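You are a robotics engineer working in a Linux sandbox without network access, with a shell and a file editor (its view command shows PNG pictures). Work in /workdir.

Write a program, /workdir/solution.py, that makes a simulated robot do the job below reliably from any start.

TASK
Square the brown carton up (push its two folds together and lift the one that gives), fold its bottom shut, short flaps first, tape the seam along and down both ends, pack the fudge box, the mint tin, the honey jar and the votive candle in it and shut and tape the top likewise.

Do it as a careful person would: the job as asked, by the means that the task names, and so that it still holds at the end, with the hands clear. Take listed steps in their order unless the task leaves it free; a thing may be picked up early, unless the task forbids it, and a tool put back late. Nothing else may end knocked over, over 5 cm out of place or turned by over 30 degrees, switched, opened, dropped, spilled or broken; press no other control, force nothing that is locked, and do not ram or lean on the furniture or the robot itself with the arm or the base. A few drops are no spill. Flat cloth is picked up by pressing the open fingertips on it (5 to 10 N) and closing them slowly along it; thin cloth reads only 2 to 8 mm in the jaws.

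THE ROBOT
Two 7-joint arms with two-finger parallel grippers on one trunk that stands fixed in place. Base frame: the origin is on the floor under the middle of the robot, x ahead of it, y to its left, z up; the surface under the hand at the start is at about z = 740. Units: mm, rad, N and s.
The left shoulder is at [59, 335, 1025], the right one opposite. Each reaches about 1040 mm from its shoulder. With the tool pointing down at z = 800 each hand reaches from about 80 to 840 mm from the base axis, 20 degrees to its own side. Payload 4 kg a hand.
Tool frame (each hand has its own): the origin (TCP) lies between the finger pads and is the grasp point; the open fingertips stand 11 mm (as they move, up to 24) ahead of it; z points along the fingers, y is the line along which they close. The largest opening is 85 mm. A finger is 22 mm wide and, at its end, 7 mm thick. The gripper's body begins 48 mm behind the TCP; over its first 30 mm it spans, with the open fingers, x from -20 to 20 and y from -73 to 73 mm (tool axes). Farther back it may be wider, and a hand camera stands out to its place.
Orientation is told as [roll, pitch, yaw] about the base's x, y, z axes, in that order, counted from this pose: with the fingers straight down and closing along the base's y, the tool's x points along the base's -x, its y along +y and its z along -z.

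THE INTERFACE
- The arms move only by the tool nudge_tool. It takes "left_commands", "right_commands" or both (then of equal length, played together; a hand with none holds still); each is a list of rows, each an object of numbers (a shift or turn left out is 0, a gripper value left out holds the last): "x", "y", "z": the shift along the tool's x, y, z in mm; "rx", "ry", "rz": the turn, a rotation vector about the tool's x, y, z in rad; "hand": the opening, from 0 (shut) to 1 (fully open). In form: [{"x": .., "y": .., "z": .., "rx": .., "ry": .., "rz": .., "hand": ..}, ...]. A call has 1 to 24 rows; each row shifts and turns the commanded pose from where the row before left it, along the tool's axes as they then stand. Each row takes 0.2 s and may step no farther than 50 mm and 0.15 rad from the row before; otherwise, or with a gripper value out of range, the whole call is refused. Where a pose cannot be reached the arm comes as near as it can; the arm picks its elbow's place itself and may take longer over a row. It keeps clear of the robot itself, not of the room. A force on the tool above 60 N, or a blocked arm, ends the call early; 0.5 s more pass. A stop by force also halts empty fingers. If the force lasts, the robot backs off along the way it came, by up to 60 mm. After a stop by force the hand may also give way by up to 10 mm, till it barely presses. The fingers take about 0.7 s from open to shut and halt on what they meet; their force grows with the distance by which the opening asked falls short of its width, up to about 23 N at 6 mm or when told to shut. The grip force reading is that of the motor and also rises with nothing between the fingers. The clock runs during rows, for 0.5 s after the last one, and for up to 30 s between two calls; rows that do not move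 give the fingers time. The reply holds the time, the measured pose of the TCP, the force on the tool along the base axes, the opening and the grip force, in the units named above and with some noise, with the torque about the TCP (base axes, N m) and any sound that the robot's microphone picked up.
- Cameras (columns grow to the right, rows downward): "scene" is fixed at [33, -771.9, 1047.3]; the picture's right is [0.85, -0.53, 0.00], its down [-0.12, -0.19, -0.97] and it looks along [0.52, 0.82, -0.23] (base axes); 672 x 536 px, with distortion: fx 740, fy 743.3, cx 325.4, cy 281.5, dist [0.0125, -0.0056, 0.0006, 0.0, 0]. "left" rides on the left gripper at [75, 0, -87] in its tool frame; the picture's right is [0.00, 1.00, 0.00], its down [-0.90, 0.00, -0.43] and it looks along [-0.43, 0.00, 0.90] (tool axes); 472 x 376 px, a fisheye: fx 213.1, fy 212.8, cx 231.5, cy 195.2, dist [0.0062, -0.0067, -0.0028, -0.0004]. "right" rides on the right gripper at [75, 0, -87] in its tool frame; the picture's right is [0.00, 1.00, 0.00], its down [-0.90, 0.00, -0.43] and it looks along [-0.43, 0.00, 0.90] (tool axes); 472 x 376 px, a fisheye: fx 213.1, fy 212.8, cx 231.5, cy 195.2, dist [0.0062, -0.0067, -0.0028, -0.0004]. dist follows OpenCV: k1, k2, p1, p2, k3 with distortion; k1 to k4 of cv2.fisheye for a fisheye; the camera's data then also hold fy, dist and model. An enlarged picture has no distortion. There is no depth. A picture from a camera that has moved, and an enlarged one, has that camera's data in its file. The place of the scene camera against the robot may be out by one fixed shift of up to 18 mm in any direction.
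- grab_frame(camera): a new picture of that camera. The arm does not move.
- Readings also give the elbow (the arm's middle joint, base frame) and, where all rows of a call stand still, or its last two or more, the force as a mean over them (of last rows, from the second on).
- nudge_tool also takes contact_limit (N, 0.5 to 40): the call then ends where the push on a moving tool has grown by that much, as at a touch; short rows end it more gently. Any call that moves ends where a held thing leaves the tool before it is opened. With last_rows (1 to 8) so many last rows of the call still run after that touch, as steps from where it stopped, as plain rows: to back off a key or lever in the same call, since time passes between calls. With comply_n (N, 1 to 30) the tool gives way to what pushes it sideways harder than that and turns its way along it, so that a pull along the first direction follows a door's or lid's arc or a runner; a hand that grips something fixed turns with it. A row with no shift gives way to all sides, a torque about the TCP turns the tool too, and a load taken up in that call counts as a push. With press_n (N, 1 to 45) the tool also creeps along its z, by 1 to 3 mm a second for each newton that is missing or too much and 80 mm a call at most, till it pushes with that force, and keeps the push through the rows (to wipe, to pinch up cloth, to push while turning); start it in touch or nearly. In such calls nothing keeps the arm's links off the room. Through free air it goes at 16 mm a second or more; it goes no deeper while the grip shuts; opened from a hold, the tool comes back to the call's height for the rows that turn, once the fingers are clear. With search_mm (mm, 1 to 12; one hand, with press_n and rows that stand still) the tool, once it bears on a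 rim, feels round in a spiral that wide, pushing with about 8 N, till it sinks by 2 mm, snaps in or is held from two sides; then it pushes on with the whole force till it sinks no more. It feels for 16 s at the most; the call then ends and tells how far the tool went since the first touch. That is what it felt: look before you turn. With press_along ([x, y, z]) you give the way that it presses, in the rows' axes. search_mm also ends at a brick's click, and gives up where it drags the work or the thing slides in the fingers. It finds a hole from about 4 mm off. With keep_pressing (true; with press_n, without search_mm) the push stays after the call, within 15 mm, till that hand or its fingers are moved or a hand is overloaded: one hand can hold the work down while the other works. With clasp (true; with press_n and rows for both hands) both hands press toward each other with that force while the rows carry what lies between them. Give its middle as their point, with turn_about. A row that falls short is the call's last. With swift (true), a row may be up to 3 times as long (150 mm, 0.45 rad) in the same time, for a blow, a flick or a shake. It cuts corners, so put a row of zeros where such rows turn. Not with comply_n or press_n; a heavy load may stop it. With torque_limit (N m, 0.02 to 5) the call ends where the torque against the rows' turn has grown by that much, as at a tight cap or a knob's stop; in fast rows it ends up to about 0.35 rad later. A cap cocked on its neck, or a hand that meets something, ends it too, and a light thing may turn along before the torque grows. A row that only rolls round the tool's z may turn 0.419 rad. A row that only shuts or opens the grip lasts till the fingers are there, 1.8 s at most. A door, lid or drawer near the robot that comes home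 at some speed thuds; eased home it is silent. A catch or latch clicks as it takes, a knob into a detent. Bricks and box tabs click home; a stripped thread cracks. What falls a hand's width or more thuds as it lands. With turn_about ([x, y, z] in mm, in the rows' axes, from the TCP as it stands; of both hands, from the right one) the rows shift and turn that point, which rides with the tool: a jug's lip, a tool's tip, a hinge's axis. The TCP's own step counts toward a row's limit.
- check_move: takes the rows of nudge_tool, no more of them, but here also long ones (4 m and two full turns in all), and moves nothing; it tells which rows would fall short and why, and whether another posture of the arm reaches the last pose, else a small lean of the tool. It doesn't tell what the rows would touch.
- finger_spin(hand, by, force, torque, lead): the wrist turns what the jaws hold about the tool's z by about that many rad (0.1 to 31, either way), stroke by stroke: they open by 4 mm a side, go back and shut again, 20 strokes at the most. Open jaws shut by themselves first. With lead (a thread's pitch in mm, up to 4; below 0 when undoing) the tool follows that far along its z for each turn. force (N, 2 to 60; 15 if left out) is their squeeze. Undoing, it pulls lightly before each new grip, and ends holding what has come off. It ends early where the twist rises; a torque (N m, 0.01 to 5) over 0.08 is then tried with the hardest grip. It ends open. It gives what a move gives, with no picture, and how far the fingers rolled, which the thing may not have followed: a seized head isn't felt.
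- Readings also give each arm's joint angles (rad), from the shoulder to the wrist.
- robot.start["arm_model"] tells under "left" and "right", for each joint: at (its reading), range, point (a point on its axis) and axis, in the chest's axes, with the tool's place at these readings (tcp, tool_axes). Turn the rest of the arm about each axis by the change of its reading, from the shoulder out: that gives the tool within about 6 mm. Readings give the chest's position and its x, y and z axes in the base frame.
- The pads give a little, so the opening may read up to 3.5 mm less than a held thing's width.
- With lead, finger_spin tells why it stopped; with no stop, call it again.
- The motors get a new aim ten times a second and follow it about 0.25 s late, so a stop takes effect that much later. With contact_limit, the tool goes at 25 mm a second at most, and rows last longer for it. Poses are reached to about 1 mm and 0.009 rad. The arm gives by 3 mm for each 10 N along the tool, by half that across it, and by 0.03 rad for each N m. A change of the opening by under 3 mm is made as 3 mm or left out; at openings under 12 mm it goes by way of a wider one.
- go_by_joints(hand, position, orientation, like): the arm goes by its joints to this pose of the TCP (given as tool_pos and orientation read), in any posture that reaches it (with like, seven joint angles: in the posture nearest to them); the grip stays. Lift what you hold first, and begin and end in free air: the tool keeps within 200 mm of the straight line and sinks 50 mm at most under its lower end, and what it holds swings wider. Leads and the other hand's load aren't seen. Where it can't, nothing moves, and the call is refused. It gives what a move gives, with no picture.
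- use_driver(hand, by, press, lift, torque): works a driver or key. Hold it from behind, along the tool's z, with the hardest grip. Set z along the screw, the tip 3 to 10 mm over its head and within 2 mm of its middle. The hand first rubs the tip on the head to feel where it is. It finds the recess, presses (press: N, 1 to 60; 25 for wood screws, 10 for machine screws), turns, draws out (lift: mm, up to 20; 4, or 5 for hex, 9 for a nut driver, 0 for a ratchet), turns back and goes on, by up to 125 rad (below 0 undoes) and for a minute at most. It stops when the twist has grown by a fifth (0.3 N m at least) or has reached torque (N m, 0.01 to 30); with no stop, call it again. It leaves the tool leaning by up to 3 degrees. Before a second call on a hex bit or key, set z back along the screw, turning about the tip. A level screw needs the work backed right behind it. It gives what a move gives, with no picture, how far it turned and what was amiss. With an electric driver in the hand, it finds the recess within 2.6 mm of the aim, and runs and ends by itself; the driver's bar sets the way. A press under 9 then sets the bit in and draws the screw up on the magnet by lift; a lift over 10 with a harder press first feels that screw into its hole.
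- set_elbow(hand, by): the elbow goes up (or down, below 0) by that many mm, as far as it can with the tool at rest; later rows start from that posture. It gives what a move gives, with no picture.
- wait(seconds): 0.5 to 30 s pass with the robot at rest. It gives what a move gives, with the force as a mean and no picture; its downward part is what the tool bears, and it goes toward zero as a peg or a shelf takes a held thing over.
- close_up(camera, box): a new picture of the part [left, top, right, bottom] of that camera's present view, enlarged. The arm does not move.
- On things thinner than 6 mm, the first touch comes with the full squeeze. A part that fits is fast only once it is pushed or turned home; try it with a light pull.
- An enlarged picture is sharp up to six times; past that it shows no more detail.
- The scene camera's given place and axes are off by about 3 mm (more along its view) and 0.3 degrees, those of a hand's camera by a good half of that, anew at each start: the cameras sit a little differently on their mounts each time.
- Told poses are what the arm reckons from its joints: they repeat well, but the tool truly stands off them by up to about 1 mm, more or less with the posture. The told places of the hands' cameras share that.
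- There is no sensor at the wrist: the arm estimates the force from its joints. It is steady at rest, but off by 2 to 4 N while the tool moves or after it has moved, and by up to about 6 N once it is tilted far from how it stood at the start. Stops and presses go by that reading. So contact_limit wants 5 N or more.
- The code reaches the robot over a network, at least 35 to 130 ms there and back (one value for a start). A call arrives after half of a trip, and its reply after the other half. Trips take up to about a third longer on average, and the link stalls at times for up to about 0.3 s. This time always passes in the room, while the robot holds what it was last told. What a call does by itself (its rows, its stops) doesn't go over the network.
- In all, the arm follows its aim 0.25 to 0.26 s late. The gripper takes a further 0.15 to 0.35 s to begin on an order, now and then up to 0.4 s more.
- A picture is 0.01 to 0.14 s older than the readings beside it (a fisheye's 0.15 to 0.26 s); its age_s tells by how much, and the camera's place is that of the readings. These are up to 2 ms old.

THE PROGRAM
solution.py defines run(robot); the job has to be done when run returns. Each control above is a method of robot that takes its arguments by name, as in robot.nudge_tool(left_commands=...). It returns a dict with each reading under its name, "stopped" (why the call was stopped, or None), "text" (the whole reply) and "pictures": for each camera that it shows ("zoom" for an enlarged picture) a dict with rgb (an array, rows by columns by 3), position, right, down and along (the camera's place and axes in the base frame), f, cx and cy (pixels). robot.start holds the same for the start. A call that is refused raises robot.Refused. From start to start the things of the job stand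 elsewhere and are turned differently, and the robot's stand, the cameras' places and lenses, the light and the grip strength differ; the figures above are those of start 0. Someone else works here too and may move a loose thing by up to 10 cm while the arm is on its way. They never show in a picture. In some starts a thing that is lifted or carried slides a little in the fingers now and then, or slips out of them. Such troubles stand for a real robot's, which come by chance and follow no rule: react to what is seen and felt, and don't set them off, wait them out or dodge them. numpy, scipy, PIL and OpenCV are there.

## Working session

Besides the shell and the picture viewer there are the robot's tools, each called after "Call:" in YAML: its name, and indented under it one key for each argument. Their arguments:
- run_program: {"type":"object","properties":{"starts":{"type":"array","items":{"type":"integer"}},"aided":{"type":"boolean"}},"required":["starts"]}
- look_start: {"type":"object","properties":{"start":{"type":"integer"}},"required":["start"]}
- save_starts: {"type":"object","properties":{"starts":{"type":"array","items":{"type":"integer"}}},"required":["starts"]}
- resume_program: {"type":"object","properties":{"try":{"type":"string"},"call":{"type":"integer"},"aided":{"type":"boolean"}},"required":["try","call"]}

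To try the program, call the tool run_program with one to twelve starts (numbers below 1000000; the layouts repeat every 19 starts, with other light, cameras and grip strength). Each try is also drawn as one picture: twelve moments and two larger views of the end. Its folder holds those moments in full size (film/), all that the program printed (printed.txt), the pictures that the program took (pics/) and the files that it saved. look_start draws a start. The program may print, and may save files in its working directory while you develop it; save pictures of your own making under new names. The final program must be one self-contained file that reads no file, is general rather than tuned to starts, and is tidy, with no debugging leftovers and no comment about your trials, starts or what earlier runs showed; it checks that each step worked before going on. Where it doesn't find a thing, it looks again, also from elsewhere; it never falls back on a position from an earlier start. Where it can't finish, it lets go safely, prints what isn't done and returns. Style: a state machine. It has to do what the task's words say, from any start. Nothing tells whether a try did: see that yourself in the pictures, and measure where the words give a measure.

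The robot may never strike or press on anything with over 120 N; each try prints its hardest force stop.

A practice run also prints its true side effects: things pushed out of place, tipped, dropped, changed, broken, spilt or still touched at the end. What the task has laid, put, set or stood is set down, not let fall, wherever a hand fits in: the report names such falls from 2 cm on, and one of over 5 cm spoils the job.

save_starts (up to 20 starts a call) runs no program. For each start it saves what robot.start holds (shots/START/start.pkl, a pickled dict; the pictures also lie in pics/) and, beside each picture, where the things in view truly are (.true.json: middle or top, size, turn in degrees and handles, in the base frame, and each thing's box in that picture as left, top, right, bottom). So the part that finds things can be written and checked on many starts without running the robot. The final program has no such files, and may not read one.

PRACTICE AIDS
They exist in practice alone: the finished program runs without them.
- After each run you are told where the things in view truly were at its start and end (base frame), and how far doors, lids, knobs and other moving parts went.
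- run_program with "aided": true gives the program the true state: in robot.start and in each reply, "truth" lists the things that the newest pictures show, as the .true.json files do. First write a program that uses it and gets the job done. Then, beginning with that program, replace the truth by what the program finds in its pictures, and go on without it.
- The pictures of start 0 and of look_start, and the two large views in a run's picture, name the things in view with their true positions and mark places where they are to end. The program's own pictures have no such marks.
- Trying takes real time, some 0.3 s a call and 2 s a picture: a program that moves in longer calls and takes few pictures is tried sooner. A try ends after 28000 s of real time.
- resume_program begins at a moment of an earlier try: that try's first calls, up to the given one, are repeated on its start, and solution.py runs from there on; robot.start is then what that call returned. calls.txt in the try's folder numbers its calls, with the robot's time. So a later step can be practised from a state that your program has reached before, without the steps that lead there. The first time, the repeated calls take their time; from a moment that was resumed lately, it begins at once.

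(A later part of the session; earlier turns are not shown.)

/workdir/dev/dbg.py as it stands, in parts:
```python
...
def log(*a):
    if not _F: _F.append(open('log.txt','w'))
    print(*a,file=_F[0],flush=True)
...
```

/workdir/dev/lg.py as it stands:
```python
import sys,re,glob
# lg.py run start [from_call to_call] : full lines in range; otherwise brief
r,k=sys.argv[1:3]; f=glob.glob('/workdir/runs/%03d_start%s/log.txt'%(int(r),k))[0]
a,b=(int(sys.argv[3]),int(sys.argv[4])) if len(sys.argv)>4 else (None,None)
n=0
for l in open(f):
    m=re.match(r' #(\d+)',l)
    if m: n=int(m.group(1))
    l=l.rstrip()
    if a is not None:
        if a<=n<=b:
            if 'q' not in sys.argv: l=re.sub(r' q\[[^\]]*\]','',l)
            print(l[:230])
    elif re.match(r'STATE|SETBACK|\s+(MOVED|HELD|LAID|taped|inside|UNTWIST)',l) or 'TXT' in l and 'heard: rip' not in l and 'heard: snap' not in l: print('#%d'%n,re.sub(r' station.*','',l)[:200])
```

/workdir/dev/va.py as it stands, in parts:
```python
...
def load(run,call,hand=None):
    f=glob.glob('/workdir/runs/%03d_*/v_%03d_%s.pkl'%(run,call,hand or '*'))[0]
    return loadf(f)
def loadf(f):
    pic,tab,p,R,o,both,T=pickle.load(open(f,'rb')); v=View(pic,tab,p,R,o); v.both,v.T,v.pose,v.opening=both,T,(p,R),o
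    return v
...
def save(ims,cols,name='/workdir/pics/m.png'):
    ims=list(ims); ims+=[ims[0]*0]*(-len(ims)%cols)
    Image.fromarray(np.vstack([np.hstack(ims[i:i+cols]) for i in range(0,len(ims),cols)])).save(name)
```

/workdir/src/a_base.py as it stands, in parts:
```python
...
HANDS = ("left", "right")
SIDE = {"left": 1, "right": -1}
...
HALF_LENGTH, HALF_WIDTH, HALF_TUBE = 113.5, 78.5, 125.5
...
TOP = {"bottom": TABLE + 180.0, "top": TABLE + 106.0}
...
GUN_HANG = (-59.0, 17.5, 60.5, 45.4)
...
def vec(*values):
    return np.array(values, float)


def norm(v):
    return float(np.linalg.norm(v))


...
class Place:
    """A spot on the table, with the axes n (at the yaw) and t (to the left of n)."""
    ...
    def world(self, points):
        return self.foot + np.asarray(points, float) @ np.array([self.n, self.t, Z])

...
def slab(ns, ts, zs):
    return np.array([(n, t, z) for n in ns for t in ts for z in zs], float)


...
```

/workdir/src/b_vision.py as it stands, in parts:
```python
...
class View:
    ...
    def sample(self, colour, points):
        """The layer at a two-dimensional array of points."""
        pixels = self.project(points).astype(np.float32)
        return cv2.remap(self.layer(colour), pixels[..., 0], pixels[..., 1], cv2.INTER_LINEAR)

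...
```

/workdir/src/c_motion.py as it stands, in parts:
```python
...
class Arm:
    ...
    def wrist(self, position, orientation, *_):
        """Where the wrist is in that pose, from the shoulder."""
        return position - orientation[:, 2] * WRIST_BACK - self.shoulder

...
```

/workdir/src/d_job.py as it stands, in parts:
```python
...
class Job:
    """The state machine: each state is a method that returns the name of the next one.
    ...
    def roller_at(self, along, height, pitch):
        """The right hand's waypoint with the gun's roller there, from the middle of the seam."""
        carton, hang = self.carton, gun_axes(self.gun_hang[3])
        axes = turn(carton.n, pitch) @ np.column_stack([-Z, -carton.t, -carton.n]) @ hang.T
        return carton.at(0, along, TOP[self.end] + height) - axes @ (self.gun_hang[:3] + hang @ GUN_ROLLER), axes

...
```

```bash
cd /workdir; python3 dev/lg.py 52 12 | cut -c1-190 | head -90
```

```text
#0 STATE survey bottom call 0 carton [ 450. -150.    0.]
#4 STATE square_up bottom call 4 carton [ 538.3 -230.9   -0.6]
#19 STATE stand_up bottom call 19 carton [ 537.1 -225.4    1. ]
#41 STATE fold_short bottom call 41 carton [ 440. -260.    0.]
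#52 STATE fold_long bottom call 52 carton [ 440.6 -257.    -0.4]
#66 STATE tape bottom call 66 carton [ 441.5 -253.     5. ]
#76     HELD green tape gun [-57.   16.8  59.4] tilt 46
#83     HELD green tape gun [-50.5  17.1  67.9] tilt 50
#99     HELD green tape gun [-54.3  14.1  66.5] tilt 91
#102     HELD green tape gun [-55.7  11.5  65.6] tilt 92
#103     HELD green tape gun [-53.9  15.   66.6] tilt 89
#108     HELD green tape gun [-51.8  17.   67.8] tilt 50
#109     HELD green tape gun [-70.1  16.6  10.1] tilt 0
#110     LAID green tape gun None [ 516. -519.  769.] yaw 9.0 tilt 0
#113 STATE check_tape bottom call 113 carton [ 441.5 -253.     5. ]
#122    taped 1.00
#122    taped 1.00
#122    taped 1.00
#122 STATE turn_over bottom call 122 carton [ 441.8 -251.6    4.9]
#136 STATE check_open top call 136 carton [ 440. -260.    0.]
#138    UNTWIST left [-1.478, 0.974, -2.128, 1.555, -2.239, -2.035, 2.728]
#142 STATE pack top call 142 carton [ 442.9 -257.4   -0.7]
#154     HELD fudge box [ 0.4 -0.1 14.3] tilt 0
#161     LAID fudge box None [ 409. -247.  761.] yaw -91.0 tilt 3
#166    inside 0.97
#166 STATE pack top call 166 carton [ 436.6 -258.8    0.6]
#177     MOVED mint tin [417.  68. 752.] [414.  70. 753.] yaw -162.0 tilt 0
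#178     HELD mint tin [ 4.5 -0.  12.7] tilt 0
#185     TXT stopped in row 6 (right hand): the force on the tool changed by as much as was asked; the commanded pose now lies on the row's line, as far along as the tool got
#185 SETBACK Setback('the mint tin met something on its way into the carton')
#190     LAID mint tin None [414.  69. 752.] yaw -162.0 tilt 0
#193 STATE pack top call 193 carton [ 435.3 -230.9   -0.6]
#205     HELD mint tin [ 4.1  0.3 11.8] tilt 0
#212     TXT stopped in row 5 (right hand): the force on the tool changed by as much as was asked; the commanded pose now lies on the row's line, as far along as the tool got
#212 SETBACK Setback('the mint tin met something on its way into the carton')
#217     LAID mint tin None [413.  72. 752.] yaw -159.0 tilt 0
#220 STATE pack top call 220 carton [ 435.  -280.4   -0.2]
#231 SETBACK Setback('the mint tin has been moved')
#234 STATE pack top call 234 carton [ 435.  -280.4   -0.2]
#245     MOVED mint tin [413.  72. 752.] [410.  73. 753.] yaw -159.0 tilt 0
#246     HELD mint tin [ 4.3 -0.6 11.4] tilt 0
#252     HELD mint tin [ 4.4  0.1 14.9] tilt 0
#253     TXT stopped in row 6 (right hand): the force on the tool changed by as much as was asked; the commanded pose now lies on the row's line, as far along as the tool got
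#253     LAID mint tin None [ 435. -341.  760.] yaw -125.0 tilt 0
#258    inside 0.68
#258 STATE pack top call 258 carton [ 435.6 -265.8   -0.5]
#270     HELD honey jar [-1.7 -0.1 15.5] tilt 0
#276     MOVED fudge box [ 409. -247.  761.] [ 412. -249.  761.] yaw -92.0 tilt 3
#277     MOVED mint tin [ 435. -341.  760.] [ 438. -339.  760.] yaw -126.0 tilt 0
#277     LAID honey jar None [ 481. -242.  768.] yaw -73.0 tilt 12
#278     MOVED honey jar [ 481. -242.  768.] [ 486. -241.  767.] yaw -75.0 tilt 6
#282    inside 1.00
#282 STATE pack top call 282 carton [ 448.2 -262.9   -2.3]
#294     MOVED votive candle [446. 231. 759.] [448. 228. 760.] yaw -146.0 tilt 0
#295     HELD votive candle [ 0.3  0.  13.7] tilt 0
#302     TXT stopped in row 6 (right hand): the force on the tool changed by as much as was asked; the commanded pose now lies on the row's line, as far along as the tool got
#302     LAID votive candle None [ 479. -291.  766.] yaw 91.0 tilt 8
#303     MOVED honey jar [ 486. -241.  767.] [ 489. -242.  767.] yaw -75.0 tilt 6
#307    inside 0.82
#307 STATE pack top call 307 carton [ 443.9 -264.4   -2.7]
#307 STATE fold_short top call 307 carton [ 443.9 -264.4   -2.7]
#315     MOVED mint tin [ 438. -339.  760.] [ 441. -338.  760.] yaw -127.0 tilt 0
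#318 STATE fold_long top call 318 carton [ 448.2 -258.9   -2.5]
#326     MOVED honey jar [ 489. -242.  767.] [ 489. -238.  766.] yaw -74.0 tilt 6
#326     MOVED votive candle [ 479. -291.  766.] [ 481. -287.  766.] yaw 92.0 tilt 8
#332 STATE tape top call 332 carton [ 447.7 -255.7   -1. ]
#342     HELD green tape gun [-58.   17.5  58.3] tilt 46
#349     HELD green tape gun [-55.   17.5  59.9] tilt 47
#354     TXT heard: thud
#354     TXT stopped in row 14 (right hand): the held thing left the tool; the commanded pose is now the measured one
#354 SETBACK Setback('the tape gun slipped out of the right hand')
#358 STATE tape top call 358 carton [ 447.7 -255.7   -1. ]
#358     LAID green tape gun None [ 564. -570.  769.] yaw 110.0 tilt 0
#371     HELD green tape gun [-54.6  16.9  59.3] tilt 47
#394     HELD green tape gun [-57.8  14.3  58.4] tilt 91
#398     HELD green tape gun [-59.4  11.7  57.5] tilt 92
#399     HELD green tape gun [-57.7  14.5  58.4] tilt 89
#402     HELD green tape gun [-56.1  17.2  59.5] tilt 89
#403 SETBACK Setback('the tape was not heard to part')
#408     HELD green tape gun [-68.5  16.7   7.6] tilt 0
#409     LAID green tape gun None [ 516. -518.  769.] yaw 10.0 tilt 0
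#412 STATE check_tape top call 412 carton [ 447.7 -255.7   -1. ]
#421    taped 1.00
#421    taped 1.00
#421    taped 1.00
#421 STATE finish top call 421 carton [ 448.1 -256.4   -0.6]
```

```bash
cd /workdir; for k in 3 9 12 17; do echo == $k; python3 dev/lg.py 52 $k | grep -E "LAID|MOVED" | grep -v gun | awk '{print}' | cut -c1-120 | tail -14; done; python3 dev/lg.py 52 9 190 240 | cut -c1-170 | tail -50
```

```text
== 3
#155     MOVED fudge box [490. 198. 755.] [453. 163. 755.] yaw 110.0 tilt 0
#185     LAID fudge box None [ 412. -187.  761.] yaw 89.0 tilt 3
#237     LAID mint tin None [ 437. -271.  760.] yaw -16.0 tilt 0
#260     MOVED fudge box [ 412. -187.  761.] [ 415. -185.  761.] yaw 88.0 tilt 3
#261     MOVED fudge box [ 415. -185.  761.] [ 412. -187.  761.] yaw 92.0 tilt 3
#261     MOVED mint tin [ 437. -271.  760.] [ 440. -269.  760.] yaw -18.0 tilt 0
#261     LAID honey jar None [ 484. -178.  769.] yaw -17.0 tilt 14
#262     MOVED honey jar [ 484. -178.  769.] [ 489. -177.  767.] yaw -16.0 tilt 7
#285     LAID votive candle None [ 484. -225.  769.] yaw -5.0 tilt 19
#286     MOVED mint tin [ 440. -269.  760.] [ 444. -269.  760.] yaw -18.0 tilt 0
#286     MOVED honey jar [ 489. -177.  767.] [ 493. -177.  767.] yaw -16.0 tilt 7
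#286     MOVED votive candle [ 484. -225.  769.] [ 490. -227.  766.] yaw -7.0 tilt 8
#309     MOVED honey jar [ 493. -177.  767.] [ 491. -174.  767.] yaw -15.0 tilt 6
#309     MOVED votive candle [ 490. -227.  766.] [ 489. -224.  766.] yaw -5.0 tilt 8
== 9
#159     LAID fudge box None [ 399. -153.  761.] yaw 89.0 tilt 3
#197     LAID mint tin None [ 426. -234.  760.] yaw -88.0 tilt 0
#221     LAID honey jar None [ 466. -143.  767.] yaw 3.0 tilt 9
#245     MOVED mint tin [ 426. -234.  760.] [ 431. -235.  760.] yaw -87.0 tilt 0
#245     MOVED honey jar [ 466. -143.  767.] [ 471. -143.  767.] yaw 4.0 tilt 7
#245     LAID votive candle None [ 468. -195.  766.] yaw -87.0 tilt 9
#269     MOVED honey jar [ 471. -143.  767.] [ 469. -140.  767.] yaw 6.0 tilt 7
#297     MOVED votive candle [ 468. -195.  766.] [ 468. -192.  765.] yaw -85.0 tilt 7
#309     MOVED fudge box [ 399. -153.  761.] [ 397. -156.  761.] yaw 92.0 tilt 3
== 12
#190     LAID mint tin None [414.  69. 752.] yaw -162.0 tilt 0
#217     LAID mint tin None [413.  72. 752.] yaw -159.0 tilt 0
#245     MOVED mint tin [413.  72. 752.] [410.  73. 753.] yaw -159.0 tilt 0
#253     LAID mint tin None [ 435. -341.  760.] yaw -125.0 tilt 0
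#276     MOVED fudge box [ 409. -247.  761.] [ 412. -249.  761.] yaw -92.0 tilt 3
#277     MOVED mint tin [ 435. -341.  760.] [ 438. -339.  760.] yaw -126.0 tilt 0
#277     LAID honey jar None [ 481. -242.  768.] yaw -73.0 tilt 12
#278     MOVED honey jar [ 481. -242.  768.] [ 486. -241.  767.] yaw -75.0 tilt 6
#294     MOVED votive candle [446. 231. 759.] [448. 228. 760.] yaw -146.0 tilt 0
#302     LAID votive candle None [ 479. -291.  766.] yaw 91.0 tilt 8
#303     MOVED honey jar [ 486. -241.  767.] [ 489. -242.  767.] yaw -75.0 tilt 6
#315     MOVED mint tin [ 438. -339.  760.] [ 441. -338.  760.] yaw -127.0 tilt 0
#326     MOVED honey jar [ 489. -242.  767.] [ 489. -238.  766.] yaw -74.0 tilt 6
#326     MOVED votive candle [ 479. -291.  766.] [ 481. -287.  766.] yaw 92.0 tilt 8
== 17
#143     MOVED fudge box [352. 119. 755.] [445. 113. 755.] yaw -142.0 tilt 0
#173     LAID fudge box None [ 409. -195.  761.] yaw 89.0 tilt 3
#197     LAID mint tin None [ 437. -274.  760.] yaw 12.0 tilt 0
#221     MOVED mint tin [ 437. -274.  760.] [ 440. -272.  760.] yaw 11.0 tilt 0
#221     LAID honey jar None [ 477. -187.  767.] yaw 40.0 tilt 9
#244     MOVED honey jar [ 477. -187.  767.] [ 480. -186.  767.] yaw 41.0 tilt 7
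#245     LAID votive candle None [ 479. -234.  766.] yaw 178.0 tilt 7
#246     MOVED mint tin [ 440. -272.  760.] [ 443. -274.  760.] yaw 14.0 tilt 0
#246     MOVED honey jar [ 480. -186.  767.] [ 484. -186.  767.] yaw 41.0 tilt 6
#269     MOVED mint tin [ 443. -274.  760.] [ 447. -273.  760.] yaw 16.0 tilt 0
#269     MOVED votive candle [ 479. -234.  766.] [ 482. -232.  766.] yaw 180.0 tilt 7
#301     MOVED honey jar [ 484. -186.  767.] [ 484. -183.  766.] yaw 43.0 tilt 6
#312     MOVED fudge box [ 409. -195.  761.] [ 411. -198.  761.] yaw 93.0 tilt 3
#313     MOVED honey jar [ 484. -183.  766.] [ 485. -186.  766.] yaw 43.0 tilt 6
   fit open_shape [ 426.6 -169.5   -1.    -0.2] s0.73 d [0.5 1.4 0.4 1.1]
 #196 t365 pack:1485  L F[0 0 0] e[-0 -0 -0] g52 C(427 -168 792) y-1 t90 rw=87
 #197 t374 pack:1486  L F[2 1 2] e[-0 0 1] g52 C(427 -168 792) y-1 t90 rw=87
    LAID mint tin None [ 426. -234.  760.] yaw -88.0 tilt 0
 #198 t375 pack:1490  L F[2 1 -0] e[-0 0 0] g61 C(427 -168 792) y-1 t90 rw=87
 #200 t378 pack:1491  L F[2 1 -1] e[-0 0 1] g61 C(427 -168 792) y-1 t90 rw=87
 #202 pic left C(427 -168 792) y-1 t90 rw=87
   fit open_shape [ 426.5 -166.8   -0.6    0.7] s0.85 d [0.5 0.7 0.5 1.4]
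   inside 0.72
STATE pack top call 202 carton [ 426.5 -166.8   -0.6] station [ 430. -170.    0.]
 #203 t380 approach:1406  L F[0 0 0] e[0 0 0] g61 R F[0 0 -0] e[-0 0 0] g85 C(427 -168 792) y-1 t90 rw=87
 #204 t381 approach:1407  R F[-0 0 0] e[-0 1 0] g85 C(427 -168 792) y-1 t90 rw=87
 #205 t385 approach:1408  L F[-2 0 2] e[-0 -1 0] g85 C(427 -168 792) y-1 t90 rw=87
 #207 pic left C(427 -168 792) y-1 t90 rw=87
   fit good_shape [661.9 245.8   1.6] s1.00 d [ 0.4  0.3 10.3]
 #208 t389 pick:1425  L F[2 1 -0] e[-0 0 0] g66 C(427 -168 792) y-1 t90 rw=87
 #210 pic left C(427 -168 792) y-1 t90 rw=87
   fit good_shape [662.1 245.5   0.5] s1.00 d [0.5 0.3 9.3]
 #211 t392 pick:1425  L F[1 0 -0] e[0 1 -1] g66 C(427 -168 792) y-1 t90 rw=87
 #213 pic left C(427 -168 792) y-1 t90 rw=87
   fit good_shape [662.5 245.2   1.5] s0.95 d [ 0.7  0.4 13. ]
 #214 t396 pick:1430  L F[1 -0 -0] e[0 1 -0] g44 C(427 -168 792) y-1 t90 rw=87
    HELD honey jar [-2.9 -0.  15.1] tilt 0
 #216 t399 pick:1435  L F[1 0 -4] e[0 -0 0] g44 C(427 -168 792) y-1 t90 rw=87
 #217 t402 pack:1482  L F[2 0 -2] e[-0 -0 -1] g44 C(427 -168 792) y-1 t90 rw=87
 #219 pic left C(427 -168 792) y-1 t90 rw=87
   fit open_shape [ 426.9 -165.7   -0.6    1.7] s0.80 d [0.4 0.4 0.4 0.7]
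 #220 t404 pack:1485  L F[0 -0 -1] e[0 -0 0] g44 C(427 -168 792) y-1 t90 rw=87
 #221 t412 pack:1486  L F[0 -0 -1] e[-0 1 0] g44 C(427 -168 792) y-1 t90 rw=87
    LAID honey jar None [ 466. -143.  767.] yaw 3.0 tilt 9
 #222 t413 pack:1490  L F[-0 -0 -0] e[-0 1 -0] g53 C(430 -168 792) y-2 t90 rw=87
 #224 t416 pack:1491  L F[-0 0 0] e[-0 0 1] g53 C(430 -168 792) y-2 t90 rw=87
 #226 pic left C(430 -168 792) y-2 t90 rw=87
   fit open_shape [ 430.1 -165.1   -1.3    1.1] s0.82 d [0.4 0.4 0.4 0.7]
   inside 1.00
STATE pack top call 226 carton [ 430.1 -165.1   -1.3] station [ 430. -170.    0.]
 #227 t418 approach:1406  L F[-0 -0 -0] e[0 0 0] g53 R F[-0 -0 0] e[0 0 0] g85 C(430 -168 792) y-2 t90 rw=87
 #228 t419 approach:1407  R F[-0 0 0] e[1 -0 0] g85 C(430 -168 792) y-2 t90 rw=87
 #229 t423 approach:1408  L F[-1 0 1] e[-0 0 0] g85 C(430 -168 792) y-2 t90 rw=87
 #231 pic left C(430 -168 792) y-2 t90 rw=87
   fit good_shape [582.7 252.2  -5.4] s1.00 d [ 0.6  0.4 10.9]
 #232 t427 pick:1425  L F[-0 -2 1] e[-0 0 0] g66 C(430 -168 792) y-2 t90 rw=87
 #234 pic left C(430 -168 792) y-2 t90 rw=87
   fit good_shape [583.6 252.2  -4.7] s1.00 d [ 0.7  0.4 11.7]
 #235 t430 pick:1425  L F[0 -2 2] e[0 0 -0] g66 C(430 -168 792) y-2 t90 rw=87
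 #237 pic left C(430 -168 792) y-2 t90 rw=87
   fit good_shape [585.5 251.1 -15.6] s0.92 d [ 0.8  0.5 12.6]
 #238 t433 pick:1430  L F[1 -2 2] e[0 0 -0] g44 C(430 -168 792) y-2 t90 rw=87
    HELD votive candle [ 2.1 -0.3 13.6] tilt 0
 #240 t436 pick:1435  L F[1 -2 -0] e[-0 -0 1] g44 C(430 -168 792) y-2 t90 rw=87
```

```bash
cd /workdir; for k in 2 3 17; do grep -n -B4 "fudge box has been moved" runs/052_start$k/log.txt | cut -c1-150; done; cat dev/va.py; cat dev/ev.py; cat dev/ed.py
```

```text
180-    MOVED fudge box [636.   7. 755.] [722.  45. 755.] yaw -19.0 tilt 0
181- #147 t300 pick:1425  R F[-0 -1 -1] e[0 -1 0] g72 q[0.4 1.0 -0.4 1.0 0.6 1.1 -1.3]  y-1 t90 
182- #149 pic right  y-1 t90 bt=1
183-   fit good_shape [636.5   8.7 -18.7] s0.00 d [30. 30. 15.]
184:SETBACK Setback('the fudge box has been moved')
183-    MOVED fudge box [490. 198. 755.] [453. 163. 755.] yaw 110.0 tilt 0
184- #156 t302 pick:1425  L F[-0 -1 0] e[0 -0 0] g72 q[-0.5 1.0 -1.2 1.9 1.1 0.9 0.1] C(442 -200 792) y-1 t90 bt=1 rw=87
185- #158 pic left C(442 -200 792) y-1 t90 bt=1 rw=87
186-   fit good_shape [492.4 198.6 -70.6] s0.00 d [30. 30. 15.]
187:SETBACK Setback('the fudge box has been moved')
171-    MOVED fudge box [352. 119. 755.] [445. 113. 755.] yaw -142.0 tilt 0
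172- #144 t287 pick:1425  R F[1 -0 -0] e[0 0 -0] g72 q[0.7 0.8 -0.5 1.7 0.7 0.7 -1.0]  y0 t90 bt=1
173- #146 pic right  y0 t90 bt=1
174-   fit good_shape [355.1 118.8  34.3] s0.00 d [30. 30. 15.]
175:SETBACK Setback('the fudge box has been moved')
# offline helpers: load saved views
import sys,pickle,glob
exec(open('/workdir/src/a_base.py').read()+open('/workdir/src/b_vision.py').read())
from PIL import Image
np.set_printoptions(precision=2,suppress=True,linewidth=200)
def load(run,call,hand=None):
    f=glob.glob('/workdir/runs/%03d_*/v_%03d_%s.pkl'%(run,call,hand or '*'))[0]
    return loadf(f)
def loadf(f):
    pic,tab,p,R,o,both,T=pickle.load(open(f,'rb')); v=View(pic,tab,p,R,o); v.both,v.T,v.pose,v.opening=both,T,(p,R),o
    return v
def draw(view,parts=(),scale=2,pts=()):
    im=(view.picture['rgb']*(0.5+0.5*view.layers['seen'][...,None])).astype(np.uint8); im=cv2.resize(im,None,fx=scale,fy=scale,interpolation=cv2.INTER_CUBIC)
    for ps in parts:
        for (P,_),(a,b,s,n) in zip(ps,silhouette(view,ps)):
            for u,v in view.project(P[a]*(1-s)+P[b]*s): cv2.circle(im,(int((u+.5)*scale),int((v+.5)*scale)),0,(255,0,255),1)
    for P in pts:
        for u,v in view.project(P): cv2.circle(im,(int((u+.5)*scale),int((v+.5)*scale)),0,(0,255,255),1)
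    return im
def save(ims,cols,name='/workdir/pics/m.png'):
    ims=list(ims); ims+=[ims[0]*0]*(-len(ims)%cols)
    Image.fromarray(np.vstack([np.hstack(ims[i:i+cols]) for i in range(0,len(ims),cols)])).save(name)
from va import *
import re,os
from collections import defaultdict
from multiprocessing import Pool
def cases(runs):
    C=[]
    for d in sorted(sum((glob.glob('/workdir/runs/%03d_*'%r) for r in runs),[])):
        pics=[];prev=False;state=end=None;k=0;seen=set()
        for l in open(d+'/log.txt'):
            m=re.match(r' #(\d+) pic (\w+)',l)
            if m: pics=(pics if prev else [])+[(int(m.group(1)),m.group(2))]
            prev=bool(m)
            if l.startswith('STATE'): state,end=l.split()[1:3]
            m=re.match(r'\s+fit (\w+) \[([^\]]*)\] s([\d.]+)',l)
            if m and state!='survey' and pics and pics[-1][0] not in seen:
                seen.add(pics[-1][0])
                fs=[d+'/v_%03d_%s.pkl'%(pics[-1][0],h) for _,h in pics]
                if all(map(os.path.exists,fs)): C.append((fs,m.group(1),end,np.array(m.group(2).split(),float)))
    return C
def truth(V,name,vals):
    T=V[-1].T or {}
    if name=='good_shape':
        g=min((g for g in GOODS if g.name in T),key=lambda g:norm(np.array(T[g.name]['centre'][:2])-vals[:2]),default=None)
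        return (g,vec(*T[g.name]['centre'][:2],T[g.name]['yaw'])) if g and norm(np.array(T[g.name]['centre'][:2])-vals[:2])<25 else (None,None)
    if name=='gun_shape': return (None,vec(*T['green tape gun']['centre'][:2],T['green tape gun']['yaw'])) if 'green tape gun' in T else (None,None)
    if name!='held_gun_shape' and 'left wall' in T and 'right wall' in T and 'brown carton' in T:
        m=(np.array(T['left wall']['centre'])+T['right wall']['centre'])/2; return None,vec(m[0],m[1],T['brown carton']['yaw']+90)
    return None,None
def one(c):
    fs,name,end,vals=c; V=[loadf(f) for f in fs]; g,t=truth(V,name,vals)
    if t is None: return None
    sh={'flat_shape':flat_shape,'tube_shape':tube_shape,'open_shape':open_shape(end),'roof_shape':roof_shape(end),'gun_shape':gun_shape}.get(name) or good_shape(g)
    ex={'tube_shape':(157,),'open_shape':(0,),'roof_shape':tuple(vals[3:])}.get(name,())
    rg=np.random.default_rng(len(fs[0])+int(vals[0])); s=t+rg.normal(size=3)*(3,3,1); s[2]=wrap(s[2],180) if name!='gun_shape' else s[2]
    r=fit(V,sh,(*s,*ex),(30,30,15,*[20]*len(ex)))
    key=name[:-6]+('2' if len(V)>1 else '')
    if g: key=g.name[:5]+' %d'%(round((V[0].pose[0][2]-770)/50))
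    if name=='gun_shape': key+=' %d'%(round((V[0].pose[0][2]-776)/60))
    return key,norm(r.values[:2]-t[:2]),0 if g and not g.length else abs(wrap(r.values[2]-t[2],180)),r.support,fs[-1][14:],r.values
if __name__=='__main__':
    C=cases([int(a) for a in sys.argv[1].split(',')])
    if len(sys.argv)>2: C=[c for c in C if re.match(sys.argv[2],c[1])]
    R=[r for r in Pool(os.cpu_count()).map(one,C) if r]; D=defaultdict(list)
    for r in R: D[r[0]].append(r)
    for k in sorted(D):
        a=np.array([r[1:4] for r in D[k]]); w=max(D[k],key=lambda r:r[1]); u=min(D[k],key=lambda r:r[3])
        print('%-8s n%3d err %.1f/%.1f yaw %.1f/%.1f sup %.2f/%.2f/%.2f'%(k,len(a),np.median(a[:,0]),a[:,0].max(),np.median(a[:,1]),a[:,1].max(),np.median(a[:,2]),np.percentile(a[:,2],10),a[:,2].min()),w[4][:-4],u[4][:-4])
import re
A,B,C,D=('/workdir/src/%s.py'%n for n in('a_base','b_vision','c_motion','d_job'))
def sub(f,a,b,n=1):
    s=open(f).read(); assert s.count(a)>=1,(f,a[:60]); assert n==0 or s.count(a)==n,(s.count(a),a[:60]); open(f,'w').write(s.replace(a,b))
def between(f,a,b,new):
    s=open(f).read(); i=s.index(a); j=s.index(b,i); open(f,'w').write(s[:i]+new+s[j:])
```

```bash
cd /workdir; for k in 4 7 12 18; do echo == $k; grep -n -B12 "not heard to part" runs/052_start$k/log.txt | sed 's/ q\[[^]]*\]//g' | cut -c1-170; done; echo; grep -n -B8 -A3 "do not feel" runs/052_start3/log.txt | sed 's/ q\[[^]]*\]//g' | cut -c1-170
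```

```text
== 4
127-    TXT heard: rip
128-    HELD green tape gun [-60.5   9.5  59.5] tilt 92
129- #107 t211 lay_tape:1330  R F[0 3 1] e[-1 2 1] g25 C(389 -164 866) y5 t90 bb=90 fb=90 lb=91 rb=90 rw=87
130- #108 t212 lay_tape:1330  R F[0 6 2] e[-2 3 1] g25 C(390 -164 866) y5 t90 bb=90 fb=90 lb=91 rb=90 rw=87 
131-    TXT heard: snap
132- #109 t214 lay_tape:1331  R F[-0 6 3] e[-1 3 1] g25 C(390 -165 866) y5 t90 bb=90 fb=90 lb=91 rb=90 rw=87
133-    HELD green tape gun [-59.6  12.7  60.3] tilt 89
134- #110 t216 lay_tape:1333  R F[0 4 3] e[-1 1 1] g24 C(390 -165 866) y5 t90 bb=90 fb=90 lb=91 rb=90 rw=87
135-    HELD green tape gun [-57.1  16.3  62.6] tilt 88
136- #111 t217 lay_tape:1334  R F[0 -1 1] e[-0 0 0] g22 C(390 -165 866) y5 t90 bb=90 fb=90 lb=91 rb=90 rw=87
137- #112 t220 lay_tape:1335  R F[0 -0 1] e[1 -0 1] g22 C(390 -165 866) y5 t90 bb=90 fb=90 lb=91 rb=90 rw=87
138- #113 t221 lay_tape:1336  L F[0 -1 -1] e[1 -0 1] g0 C(390 -164 866) y5 t90 bb=90 fb=90 lb=91 rb=90 rw=87
139:SETBACK Setback('the tape was not heard to part')
== 7
119-    TXT heard: rip
120- #102 t207 lay_tape:1330  R F[2 4 -1] e[-2 5 1] g24  y4 t90 bb=90 fb=90 lb=92 rb=91
121-    HELD green tape gun [-62.4  10.7  56.2] tilt 91
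122- #103 t208 lay_tape:1330  R F[2 5 -1] e[-2 5 1] g24  y4 t90 bb=90 fb=90 lb=92 rb=91
123- #104 t208 lay_tape:1330  R F[1 6 -2] e[-2 5 1] g24  y4 t90 bb=90 fb=90 lb=92 rb=91 
124-    TXT heard: snap
125- #105 t210 lay_tape:1331  R F[1 6 -1] e[-1 5 2] g24  y4 t90 bb=90 fb=90 lb=92 rb=91
126- #106 t213 lay_tape:1333  R F[1 5 2] e[-1 1 2] g24  y4 t90 bb=90 fb=90 lb=92 rb=91
127-    HELD green tape gun [-60.   16.6  58.2] tilt 89
128- #107 t214 lay_tape:1334  R F[1 0 -3] e[-0 0 1] g22  y4 t90 bb=90 fb=90 lb=92 rb=91
129- #108 t217 lay_tape:1335  R F[1 1 0] e[0 -0 0] g22  y4 t90 bb=90 fb=90 lb=92 rb=91
130- #109 t218 lay_tape:1336  L F[-0 -0 2] e[-0 1 -3] g0  y4 t90 bb=90 fb=90 lb=92 rb=91
131:SETBACK Setback('the tape was not heard to part')
== 12
470- #396 t779 lay_tape:1330  R F[-5 6 -2] e[1 3 2] g24  y-1 t90 bt=90 ft=90 lt=90 rt=90
471- #397 t780 lay_tape:1330  R F[-5 5 -1] e[0 3 2] g24  y-1 t90 bt=90 ft=90 lt=90 rt=90
472- #398 t781 lay_tape:1330  R F[-5 8 -0] e[0 4 3] g24  y-1 t90 bt=90 ft=90 lt=90 rt=90 
473-    TXT heard: snap
474-    HELD green tape gun [-59.4  11.7  57.5] tilt 92
475- #399 t783 lay_tape:1331  R F[-5 7 2] e[-0 4 3] g24  y-1 t90 bt=90 ft=90 lt=90 rt=90
476-    HELD green tape gun [-57.7  14.5  58.4] tilt 89
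477- #400 t786 lay_tape:1333  R F[-4 4 1] e[0 0 3] g23  y-1 t90 bt=90 ft=90 lt=90 rt=90
478- #401 t787 lay_tape:1334  R F[-4 0 -2] e[0 -1 2] g22  y-1 t90 bt=90 ft=90 lt=90 rt=90
479- #402 t790 lay_tape:1335  R F[-2 1 0] e[-0 -1 1] g22  y-1 t90 bt=90 ft=90 lt=90 rt=90
480-    HELD green tape gun [-56.1  17.2  59.5] tilt 89
481- #403 t791 lay_tape:1336  L F[1 0 -0] e[1 1 -0] g0  y-1 t90 bt=90 ft=90 lt=90 rt=90
482:SETBACK Setback('the tape was not heard to part')
== 18
119-    TXT heard: rip
120- #101 t211 lay_tape:1330  R F[0 5 -1] e[1 4 8] g23 C(443 -208 866) y5 t90 bb=90 fb=90 lb=90 rb=92 rw=87
121-    HELD green tape gun [-62.2  10.8  55.8] tilt 91
122- #102 t212 lay_tape:1330  R F[0 4 -3] e[1 3 7] g24 C(443 -208 866) y5 t90 bb=90 fb=90 lb=90 rb=92 rw=87
123- #103 t212 lay_tape:1330  R F[0 5 -1] e[0 4 8] g24 C(443 -208 866) y5 t90 bb=90 fb=90 lb=90 rb=92 rw=87
124- #104 t214 lay_tape:1331  R F[-0 5 0] e[0 4 8] g24 C(443 -208 866) y5 t90 bb=90 fb=90 lb=90 rb=92 rw=87 
125-    TXT heard: snap
126- #105 t217 lay_tape:1333  R F[1 3 -0] e[1 0 6] g24 C(443 -208 866) y5 t90 bb=90 fb=90 lb=90 rb=92 rw=87
127-    HELD green tape gun [-60.7  15.9  58. ] tilt 89
128- #106 t218 lay_tape:1334  R F[0 0 -1] e[1 -1 6] g22 C(443 -208 866) y5 t90 bb=90 fb=90 lb=90 rb=92 rw=87
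129- #107 t222 lay_tape:1335  R F[-0 0 -1] e[1 -2 2] g22 C(443 -208 866) y5 t90 bb=90 fb=90 lb=90 rb=92 rw=87
130- #108 t222 lay_tape:1336  L F[-4 2 -2] e[0 1 -1] g0 C(442 -208 866) y5 t90 bb=90 fb=90 lb=90 rb=92 rw=87
131:SETBACK Setback('the tape was not heard to part')

147- #123 t246 look_down:892  L F[-0 0 -0] e[-0 1 0] g85 R F[-0 1 0] e[0 -1 1] g85 C(442 -202 866) y5 t90 bb=90 fb=90 lb=91 rb=91 rw=87
148- #125 pic right C(442 -202 866) y5 t90 bb=90 fb=90 lb=91 rb=91 rw=87
149-   fit roof_shape [ 443.7 -200.7    5.2   83.3   83.9] s0.86 d [0.2 0.3 0.1 1.3 1.2]
150- #126 t250 turn_over:1114  L F[1 -1 -1] e[2 1 -1] g0 R F[-2 -4 1] e[0 -0 -0] g0 C(442 -202 866) y5 t90 bb=90 fb=90 lb=91 rb=91 rw=87
151- #128 pic left C(442 -202 866) y5 t90 bb=90 fb=90 lb=91 rb=91 rw=87
152- #129 pic right 
153-   fit roof_shape [ 442.7 -199.7    5.6   90.9   89.7] s0.79 d [0.3 0.5 0.1 0.5 0.5]
154- #130 t253 squeeze:1059  L F[-1 6 1] e[-0 3 -0] g0 R F[1 -3 -1] e[1 -4 -0] g0 
155:SETBACK Setback('the hands do not feel the carton between them')
156- #132 t257 rise:864  L F[-0 -1 -0] e[-0 -2 1] g0 
157- #133 t260 rise:864  R F[1 2 -1] e[0 1 -0] g0 
158-STATE turn_over bottom call 133 carton [ 443.7 -200.7    5.2] station [ 440. -200.    0.]
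```

```bash
cd /workdir/dev; cat > tl.py <<'E'
from va import *
import re
# tape tails: rectified pictures of both end walls at each check_tape
ims=[]
for d in sorted(sum((glob.glob('/workdir/runs/%03d_start%s'%(int(sys.argv[1]),k)) for k in (sys.argv[2].split(',') if len(sys.argv)>2 else '*')),[])):
    L=open(d+'/log.txt').read().split('\n'); end=None
    for i,l in enumerate(L):
        if l.startswith('STATE'): end=l.split()[2]
        m=re.match(r'\s+fit roof_shape \[([^\]]*)\]',l)
        if m: c=Place(*np.array(m.group(1).split(),float)[:3])
        if l.startswith('   taped') and ' pic ' in L[i-1]:
            n=int(re.match(r' #(\d+)',L[i-1]).group(1)); row=[]
            for h in HANDS:
                v=loadf(d+'/v_%03d_%s.pkl'%(n,h))
                g=c.world(slab(np.arange(-60,60,1.),(SIDE[h]*HALF_LENGTH,),TOP[end]-np.arange(-10,100,1.))).reshape(120,110,3).transpose(1,0,2)
                im=v.sample('rgb',g).clip(0,255).astype(np.uint8).copy()
                for z in(0,25,50,75): im[10+z,:8]=(255,0,255)
                row.append(im)
            im=np.hstack(row); cv2.putText(im,d.split('start')[1]+end[0],(95,105),0,.5,(255,255,255)); ims.append(np.pad(im,((2,2),(2,6),(0,0))))
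save(ims,5)
E
python3 tl.py 52
```

```text
(no output)
```

View /workdir/pics/m.png

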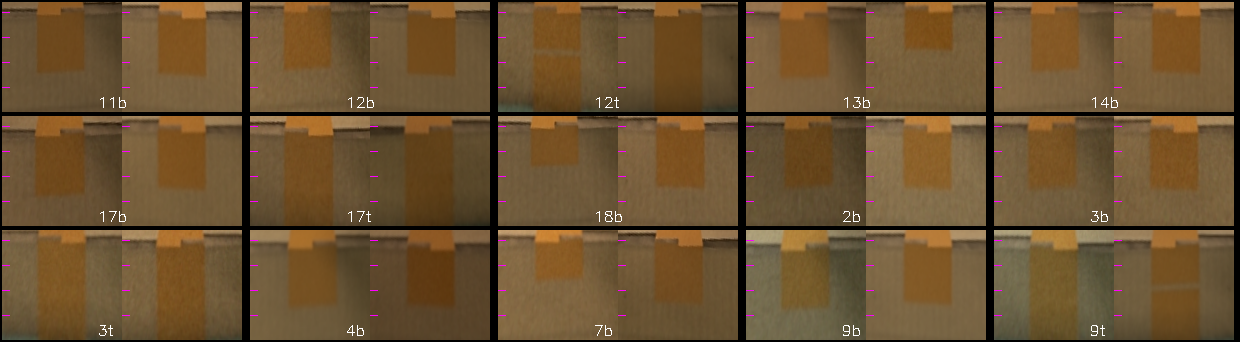

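```bash
cd /workdir; grep -n -A45 "fit held_gun_shape" runs/052_start13/log.txt | sed 's/ q\[[^]]*\]//g' | cut -c1-150 | head -50; echo; grep -n -A42 "fit held_gun_shape" runs/052_start18/log.txt | cut -c1-190 | tail -22
```

```text
108:   fit held_gun_shape [-57.4  17.5  61.9  45.2] s0.70 d [0.5 0.7 0.5 0.1]
109- #93 t192 lay_tape:1306  L F[-2 -2 3] e[0 0 0] g75 R F[-2 2 1] e[-1 0 -0] g22 C(402 -258 866) y5 t90 bb=50 fb=51 lb=91 rb=93 rw=87
110- #94 t197 lay_tape:1309  L F[2 4 14] e[-0 -0 11] g26 C(402 -258 866) y5 t90 bb=90 fb=90 lb=91 rb=93 rw=87
111- #95 t198 lay_tape:1313  R F[1 -3 0] e[-0 -1 1] g22 C(402 -258 866) y5 t90 bb=90 fb=90 lb=91 rb=93 rw=87
112- #96 t199 lay_tape:1314  R F[2 -9 0] e[0 -6 1] g22 C(402 -258 866) y5 t90 bb=90 fb=90 lb=91 rb=93 rw=87 
113-    TXT heard: rip
114- #97 t201 lay_tape:1316  R F[2 -4 2] e[-0 -3 1] g22 C(402 -258 866) y5 t90 bb=90 fb=90 lb=91 rb=93 rw=87 
115-    TXT heard: rip
116- #98 t205 lay_tape:1320  R F[3 -2 -0] e[-0 -3 2] g22 C(402 -258 866) y5 t90 bb=90 fb=90 lb=91 rb=93 rw=87
117- #99 t206 lay_tape:1322  R F[3 -2 2] e[-1 -2 2] g22 C(402 -258 866) y5 t90 bb=90 fb=90 lb=91 rb=93 rw=87
118- #100 t207 lay_tape:1322  R F[2 -2 8] e[-1 -2 3] g22 C(402 -258 866) y5 t90 bb=90 fb=90 lb=91 rb=93 rw=87 
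119-    TXT heard: rip
120- #101 t208 lay_tape:1323  R F[3 -4 7] e[-1 -3 4] g22 C(402 -258 866) y5 t90 bb=90 fb=90 lb=91 rb=93 rw=87 
121-    TXT heard: rip
122- #102 t212 lay_tape:1324  L F[0 -2 -0] e[-0 0 0] g0 C(402 -258 866) y5 t90 bb=90 fb=90 lb=91 rb=93 rw=87
123- #103 t213 lay_tape:1325  L F[-2 2 16] e[-0 0 11] g0 C(402 -258 866) y5 t90 bb=90 fb=90 lb=91 rb=93 rw=87
124- #104 t218 lay_tape:1326  R F[2 -2 -0] e[-1 -3 6] g22 C(402 -258 866) y5 t90 bb=90 fb=90 lb=91 rb=93 rw=87 
125-    TXT heard: rip, rip, rip, rip
126- #105 t221 lay_tape:1327  R F[4 -3 -2] e[-0 -1 8] g22 C(402 -258 866) y5 t90 bb=90 fb=90 lb=91 rb=93 rw=87
127- #106 t223 lay_tape:1329  R F[2 4 -1] e[-2 2 8] g22 C(402 -258 866) y5 t90 bb=90 fb=90 lb=91 rb=93 rw=87 
128-    TXT heard: rip
129- #107 t224 lay_tape:1330  R F[2 5 -3] e[-2 3 8] g22 C(404 -260 866) y6 t90 bb=90 fb=90 lb=91 rb=93 rw=87
130- #108 t225 lay_tape:1330  R F[2 6 -2] e[-2 4 7] g22 C(404 -260 866) y6 t90 bb=90 fb=90 lb=91 rb=92 rw=87
131- #109 t226 lay_tape:1331  R F[4 4 -1] e[-2 4 8] g22 C(404 -260 866) y6 t90 bb=90 fb=90 lb=91 rb=92 rw=87 
132-    TXT heard: rip
133- #110 t229 lay_tape:1333  R F[2 -2 -3] e[-1 -1 6] g22 C(404 -260 866) y6 t90 bb=90 fb=90 lb=91 rb=92 rw=87 
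134-    TXT heard: snap
135- #111 t230 lay_tape:1334  R F[3 -2 -3] e[-1 -2 6] g22 C(404 -260 866) y6 t90 bb=90 fb=90 lb=91 rb=92 rw=87
136- #112 t233 lay_tape:1335  R F[4 -1 -1] e[-0 -5 1] g22 C(404 -260 866) y6 t90 bb=90 fb=90 lb=91 rb=92 rw=87
137- #113 t234 lay_tape:1336  L F[1 -1 -2] e[-0 1 0] g0 C(404 -259 866) y6 t90 bb=90 fb=90 lb=91 rb=92 rw=87
138- #114 t239 return_gun:1243  R F[3 -1 0] e[-0 -2 -0] g22 C(404 -259 866) y6 t90 bb=90 fb=90 lb=91 rb=92 rw=87
139- #115 t242 return_gun:1243  R F[3 -2 0] e[0 0 -1] g22 C(404 -259 866) y6 t90 bb=90 fb=90 lb=91 rb=92 rw=87
140-    HELD green tape gun [-66.3  18.   10.2] tilt 0
141- #116 t246 return_gun:1245  R F[4 -1 7] e[1 2 1] g22 C(404 -259 866) y6 t90 bb=90 fb=90 lb=91 rb=92 rw=87
142-    LAID green tape gun None [ 432. -522.  769.] yaw 25.0 tilt 0
143- #117 t248 return_gun:1247  R F[2 0 5] e[1 2 1] g56 C(404 -259 866) y6 t90 bb=90 fb=90 lb=91 rb=92 rw=87
144- #119 t250 return_gun:1248  R F[2 -0 4] e[0 -1 -1] g56 C(404 -259 866) y6 t90 bb=90 fb=90 lb=91 rb=92 rw=87
145-STATE check_tape bottom call 119 carton [ 404.3 -256.4    5.2] station [ 400. -260.    0.]
146- #120 t255 look_down:892  L F[2 -1 -0] e[-2 0 2] g85 R F[4 -0 3] e[0 -1 4] g85 C(404 -259 866) y6 t90 bb=90 fb=90 lb=91 rb=92 rw=87
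147- #122 pic right C(404 -259 866) y6 t90 bb=90 fb=90 lb=91 rb=92 rw=87
148-   fit roof_shape [ 405.3 -259.6    4.8   77.8   77.6] s0.69 d [0.2 0.3 0.2 1.3 1.3]
149-   fit roof_shape [ 405.3 -259.6    4.8   77.8   77.6] s0.69 d [0.2 0.3 0.2 1.3 1.3]
150- #124 pic right C(404 -259 866) y6 t90 bb=90 fb=90 lb=91 rb=92 rw=87
151- #125 t260 check_tape:1356  L F[-2 2 0] e[0 0 -0] g85 R F[-2 -1 2] e[0 2 -3] g85 C(404 -259 866) y6 t90 bb=90 fb=90 lb=91 rb=92 rw=87
152- #127 pic left C(404 -259 866) y6 t90 bb=90 fb=90 lb=91 rb=92 rw=87
153- #128 pic right C(404 -259 866) y6 t90 bb=90 fb=90 lb=91 rb=92 rw=87

118- #100 t210 lay_tape:1329  R F[1 4 -1] e[1 3 7] g23 q[-1.5 -0.7 -2.6 1.3 0.7 1.4 -0.9] C(443 -208 866) y5 t90 bb=90 fb=90 lb=90 rb=92 rw=87 
119-    TXT heard: rip
120- #101 t211 lay_tape:1330  R F[0 5 -1] e[1 4 8] g23 q[-1.5 -0.7 -2.5 1.4 0.7 1.4 -0.9] C(443 -208 866) y5 t90 bb=90 fb=90 lb=90 rb=92 rw=87
121-    HELD green tape gun [-62.2  10.8  55.8] tilt 91
122- #102 t212 lay_tape:1330  R F[0 4 -3] e[1 3 7] g24 q[-1.5 -0.7 -2.5 1.4 0.7 1.3 -0.9] C(443 -208 866) y5 t90 bb=90 fb=90 lb=90 rb=92 rw=87
123- #103 t212 lay_tape:1330  R F[0 5 -1] e[0 4 8] g24 q[-1.5 -0.7 -2.5 1.4 0.7 1.3 -0.9] C(443 -208 866) y5 t90 bb=90 fb=90 lb=90 rb=92 rw=87
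124- #104 t214 lay_tape:1331  R F[-0 5 0] e[0 4 8] g24 q[-1.6 -0.7 -2.6 1.4 0.7 1.3 -1.0] C(443 -208 866) y5 t90 bb=90 fb=90 lb=90 rb=92 rw=87 
125-    TXT heard: snap
126- #105 t217 lay_tape:1333  R F[1 3 -0] e[1 0 6] g24 q[-1.5 -0.4 -2.5 1.7 0.7 1.1 -1.1] C(443 -208 866) y5 t90 bb=90 fb=90 lb=90 rb=92 rw=87
127-    HELD green tape gun [-60.7  15.9  58. ] tilt 89
128- #106 t218 lay_tape:1334  R F[0 0 -1] e[1 -1 6] g22 q[-1.6 -0.4 -2.6 1.5 0.7 1.2 -1.0] C(443 -208 866) y5 t90 bb=90 fb=90 lb=90 rb=92 rw=87
129- #107 t222 lay_tape:1335  R F[-0 0 -1] e[1 -2 2] g22 q[-1.6 0.8 -2.4 1.7 0.8 1.3 -0.6] C(443 -208 866) y5 t90 bb=90 fb=90 lb=90 rb=92 rw=87
130- #108 t222 lay_tape:1336  L F[-4 2 -2] e[0 1 -1] g0 q[0.1 1.2 -1.1 0.7 0.0 1.5 1.5] C(442 -208 866) y5 t90 bb=90 fb=90 lb=90 rb=92 rw=87
131-SETBACK Setback('the tape was not heard to part')
132- #110 t225 rise:864  R F[0 0 -1] e[-1 -1 -0] g22 q[-1.6 0.8 -2.4 1.7 0.8 1.3 -0.6] C(442 -208 866) y5 t90 bb=90 fb=90 lb=90 rb=92 rw=87
133- #111 t227 rise:864  L F[-3 2 -1] e[-0 0 0] g0 q[0.2 1.2 -1.1 0.6 0.0 1.6 1.5] C(442 -208 866) y5 t90 bb=90 fb=90 lb=90 rb=92 rw=87
134- #112 t232 return_gun:1243  R F[0 3 -2] e[-0 0 -2] g22 q[-1.2 0.4 -1.0 1.3 0.3 1.7 -1.7] C(442 -208 866) y5 t90 bb=90 fb=90 lb=90 rb=92 rw=87
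135- #113 t235 return_gun:1243  R F[0 1 -0] e[-0 1 -2] g22 q[-1.2 0.4 -0.7 1.8 0.3 1.1 -2.6] C(442 -208 866) y5 t90 bb=90 fb=90 lb=90 rb=92 rw=87
136-    HELD green tape gun [-69.9  17.6   8.1] tilt 0
137- #114 t239 return_gun:1245  R F[0 2 4] e[0 2 0] g22 q[-1.0 0.6 -0.4 2.1 0.5 0.4 -2.7] C(442 -208 866) y5 t90 bb=90 fb=90 lb=90 rb=92 rw=87
138-    LAID green tape gun None [ 394. -537.  769.] yaw 11.0 tilt 0
139- #115 t240 return_gun:1247  R F[0 1 2] e[0 2 0] g56 q[-1.0 0.6 -0.4 2.1 0.5 0.4 -2.7] C(442 -208 866) y5 t90 bb=90 fb=90 lb=90 rb=92 rw=87
```

```bash
cd /workdir/dev; cat > t5.py <<'E'
import pickle,glob,sys
exec(''.join(open(f).read() for f in sorted(glob.glob('/workdir/src/*.py'))))
np.set_printoptions(precision=0,suppress=True,linewidth=200)
class R: Refused=KeyError
r=R(); r.start=pickle.load(open('/workdir/shots/0/start.pkl','rb')); j=Job(r); j.gun_hang=vec(*GUN_HANG); A=j.hands.arms['right']
for end in('bottom','top'):
  j.end=end
  for x,y in((390,-160),(440,-200),(480,-160),(440,-260)):
    j.carton=Place(x,y,5)
    print(end,x,y,[(p,int(norm(A.wrist(*j.roller_at(110,-50,p)))),int(norm(A.wrist(*j.roller_at(116,-8,p))))) for p in(-50,-54,-58,-62)],j.roller_at(110,-50,-56)[0],A.wrist(*j.roller_at(110,-50,-56))+A.shoulder)
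E
python3 t5.py; python3 t4.py | cut -c1-60
```

```text
bottom 390 -160 [(-50, 610, 628), (-54, 624, 640), (-58, 638, 652), (-62, 651, 664)] [ 365.  118. 1023.] [ 133.  280. 1146.]
bottom 440 -200 [(-50, 581, 599), (-54, 594, 610), (-58, 607, 622), (-62, 620, 632)] [ 415.   78. 1023.] [ 183.  240. 1146.]
bottom 480 -160 [(-50, 628, 645), (-54, 642, 657), (-58, 655, 668), (-62, 667, 679)] [ 455.  118. 1023.] [ 223.  280. 1146.]
bottom 440 -260 [(-50, 525, 544), (-54, 537, 555), (-58, 550, 565), (-62, 562, 575)] [ 415.   18. 1023.] [ 183.  180. 1146.]
top 390 -160 [(-50, 595, 608), (-54, 613, 624), (-58, 630, 639), (-62, 646, 654)] [365. 118. 949.] [ 133.  280. 1072.]
top 440 -200 [(-50, 565, 578), (-54, 582, 593), (-58, 598, 608), (-62, 614, 622)] [415.  78. 949.] [ 183.  240. 1072.]
top 480 -160 [(-50, 613, 626), (-54, 630, 641), (-58, 647, 656), (-62, 662, 670)] [455. 118. 949.] [ 223.  280. 1072.]
top 440 -260 [(-50, 508, 522), (-54, 524, 536), (-58, 540, 550), (-62, 556, 564)] [415.  18. 949.] [ 183.  180. 1072.]
0 st[ 440. -200.] stance(0, 0) room39 L410-501 R401-443 | l 
1 st[ 440. -200.] stance(20, 8) room17 L531-552 R281-447 | l
2 st[ 440. -280.] stance(0, 0) room6 L548-661 R519-579 | r r
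3 st[ 440. -200.] stance(0, 0) room39 L366-460 R361-418 | l 
4 st[ 390. -160.] stance(0, 0) room26 L342-410 R311-433 | l 
5 st[ 450. -250.] stance(0, 0) room16 L488-601 R395-442 | l 
6 st[ 440. -200.] stance(0, 0) room30 L431-514 R387-440 | r 
7 st[ 440. -200.] stance(0, 0) room27 L596-620 R347-478 | l 
8 st[ 440. -200.] stance(0, 0) room39 L365-445 R331-420 | l 
9 st[ 420. -140.] stance(-20, 0) room7 L507-527 R486-629 | l
10 st[ 440. -190.] stance(0, 0) room34 L488-536 R408-509 | l
11 st[ 440. -240.] stance(-20, 0) room3 L351-482 R330-366 | 
12 st[ 440. -260.] stance(0, 0) room38 L537-614 R495-523 | l
13 st[ 410. -270.] stance(-40, -4) room5 L337-475 R298-355 |
14 st[ 390. -210.] stance(0, 4) room39 L280-406 R379-399 | l
15 st[ 440. -200.] stance(0, 0) room26 L453-557 R473-492 | l
16 st[ 430. -230.] stance(0, 0) room17 L474-572 R418-432 | l
17 st[ 440. -210.] stance(-40, 0) room13 L465-560 R372-388 |
18 st[ 440. -210.] stance(0, 0) room6 L486-556 R347-411 | l 
[np.float64(1.0), np.float64(-1.0)] [  61.  335. 1025.]
```

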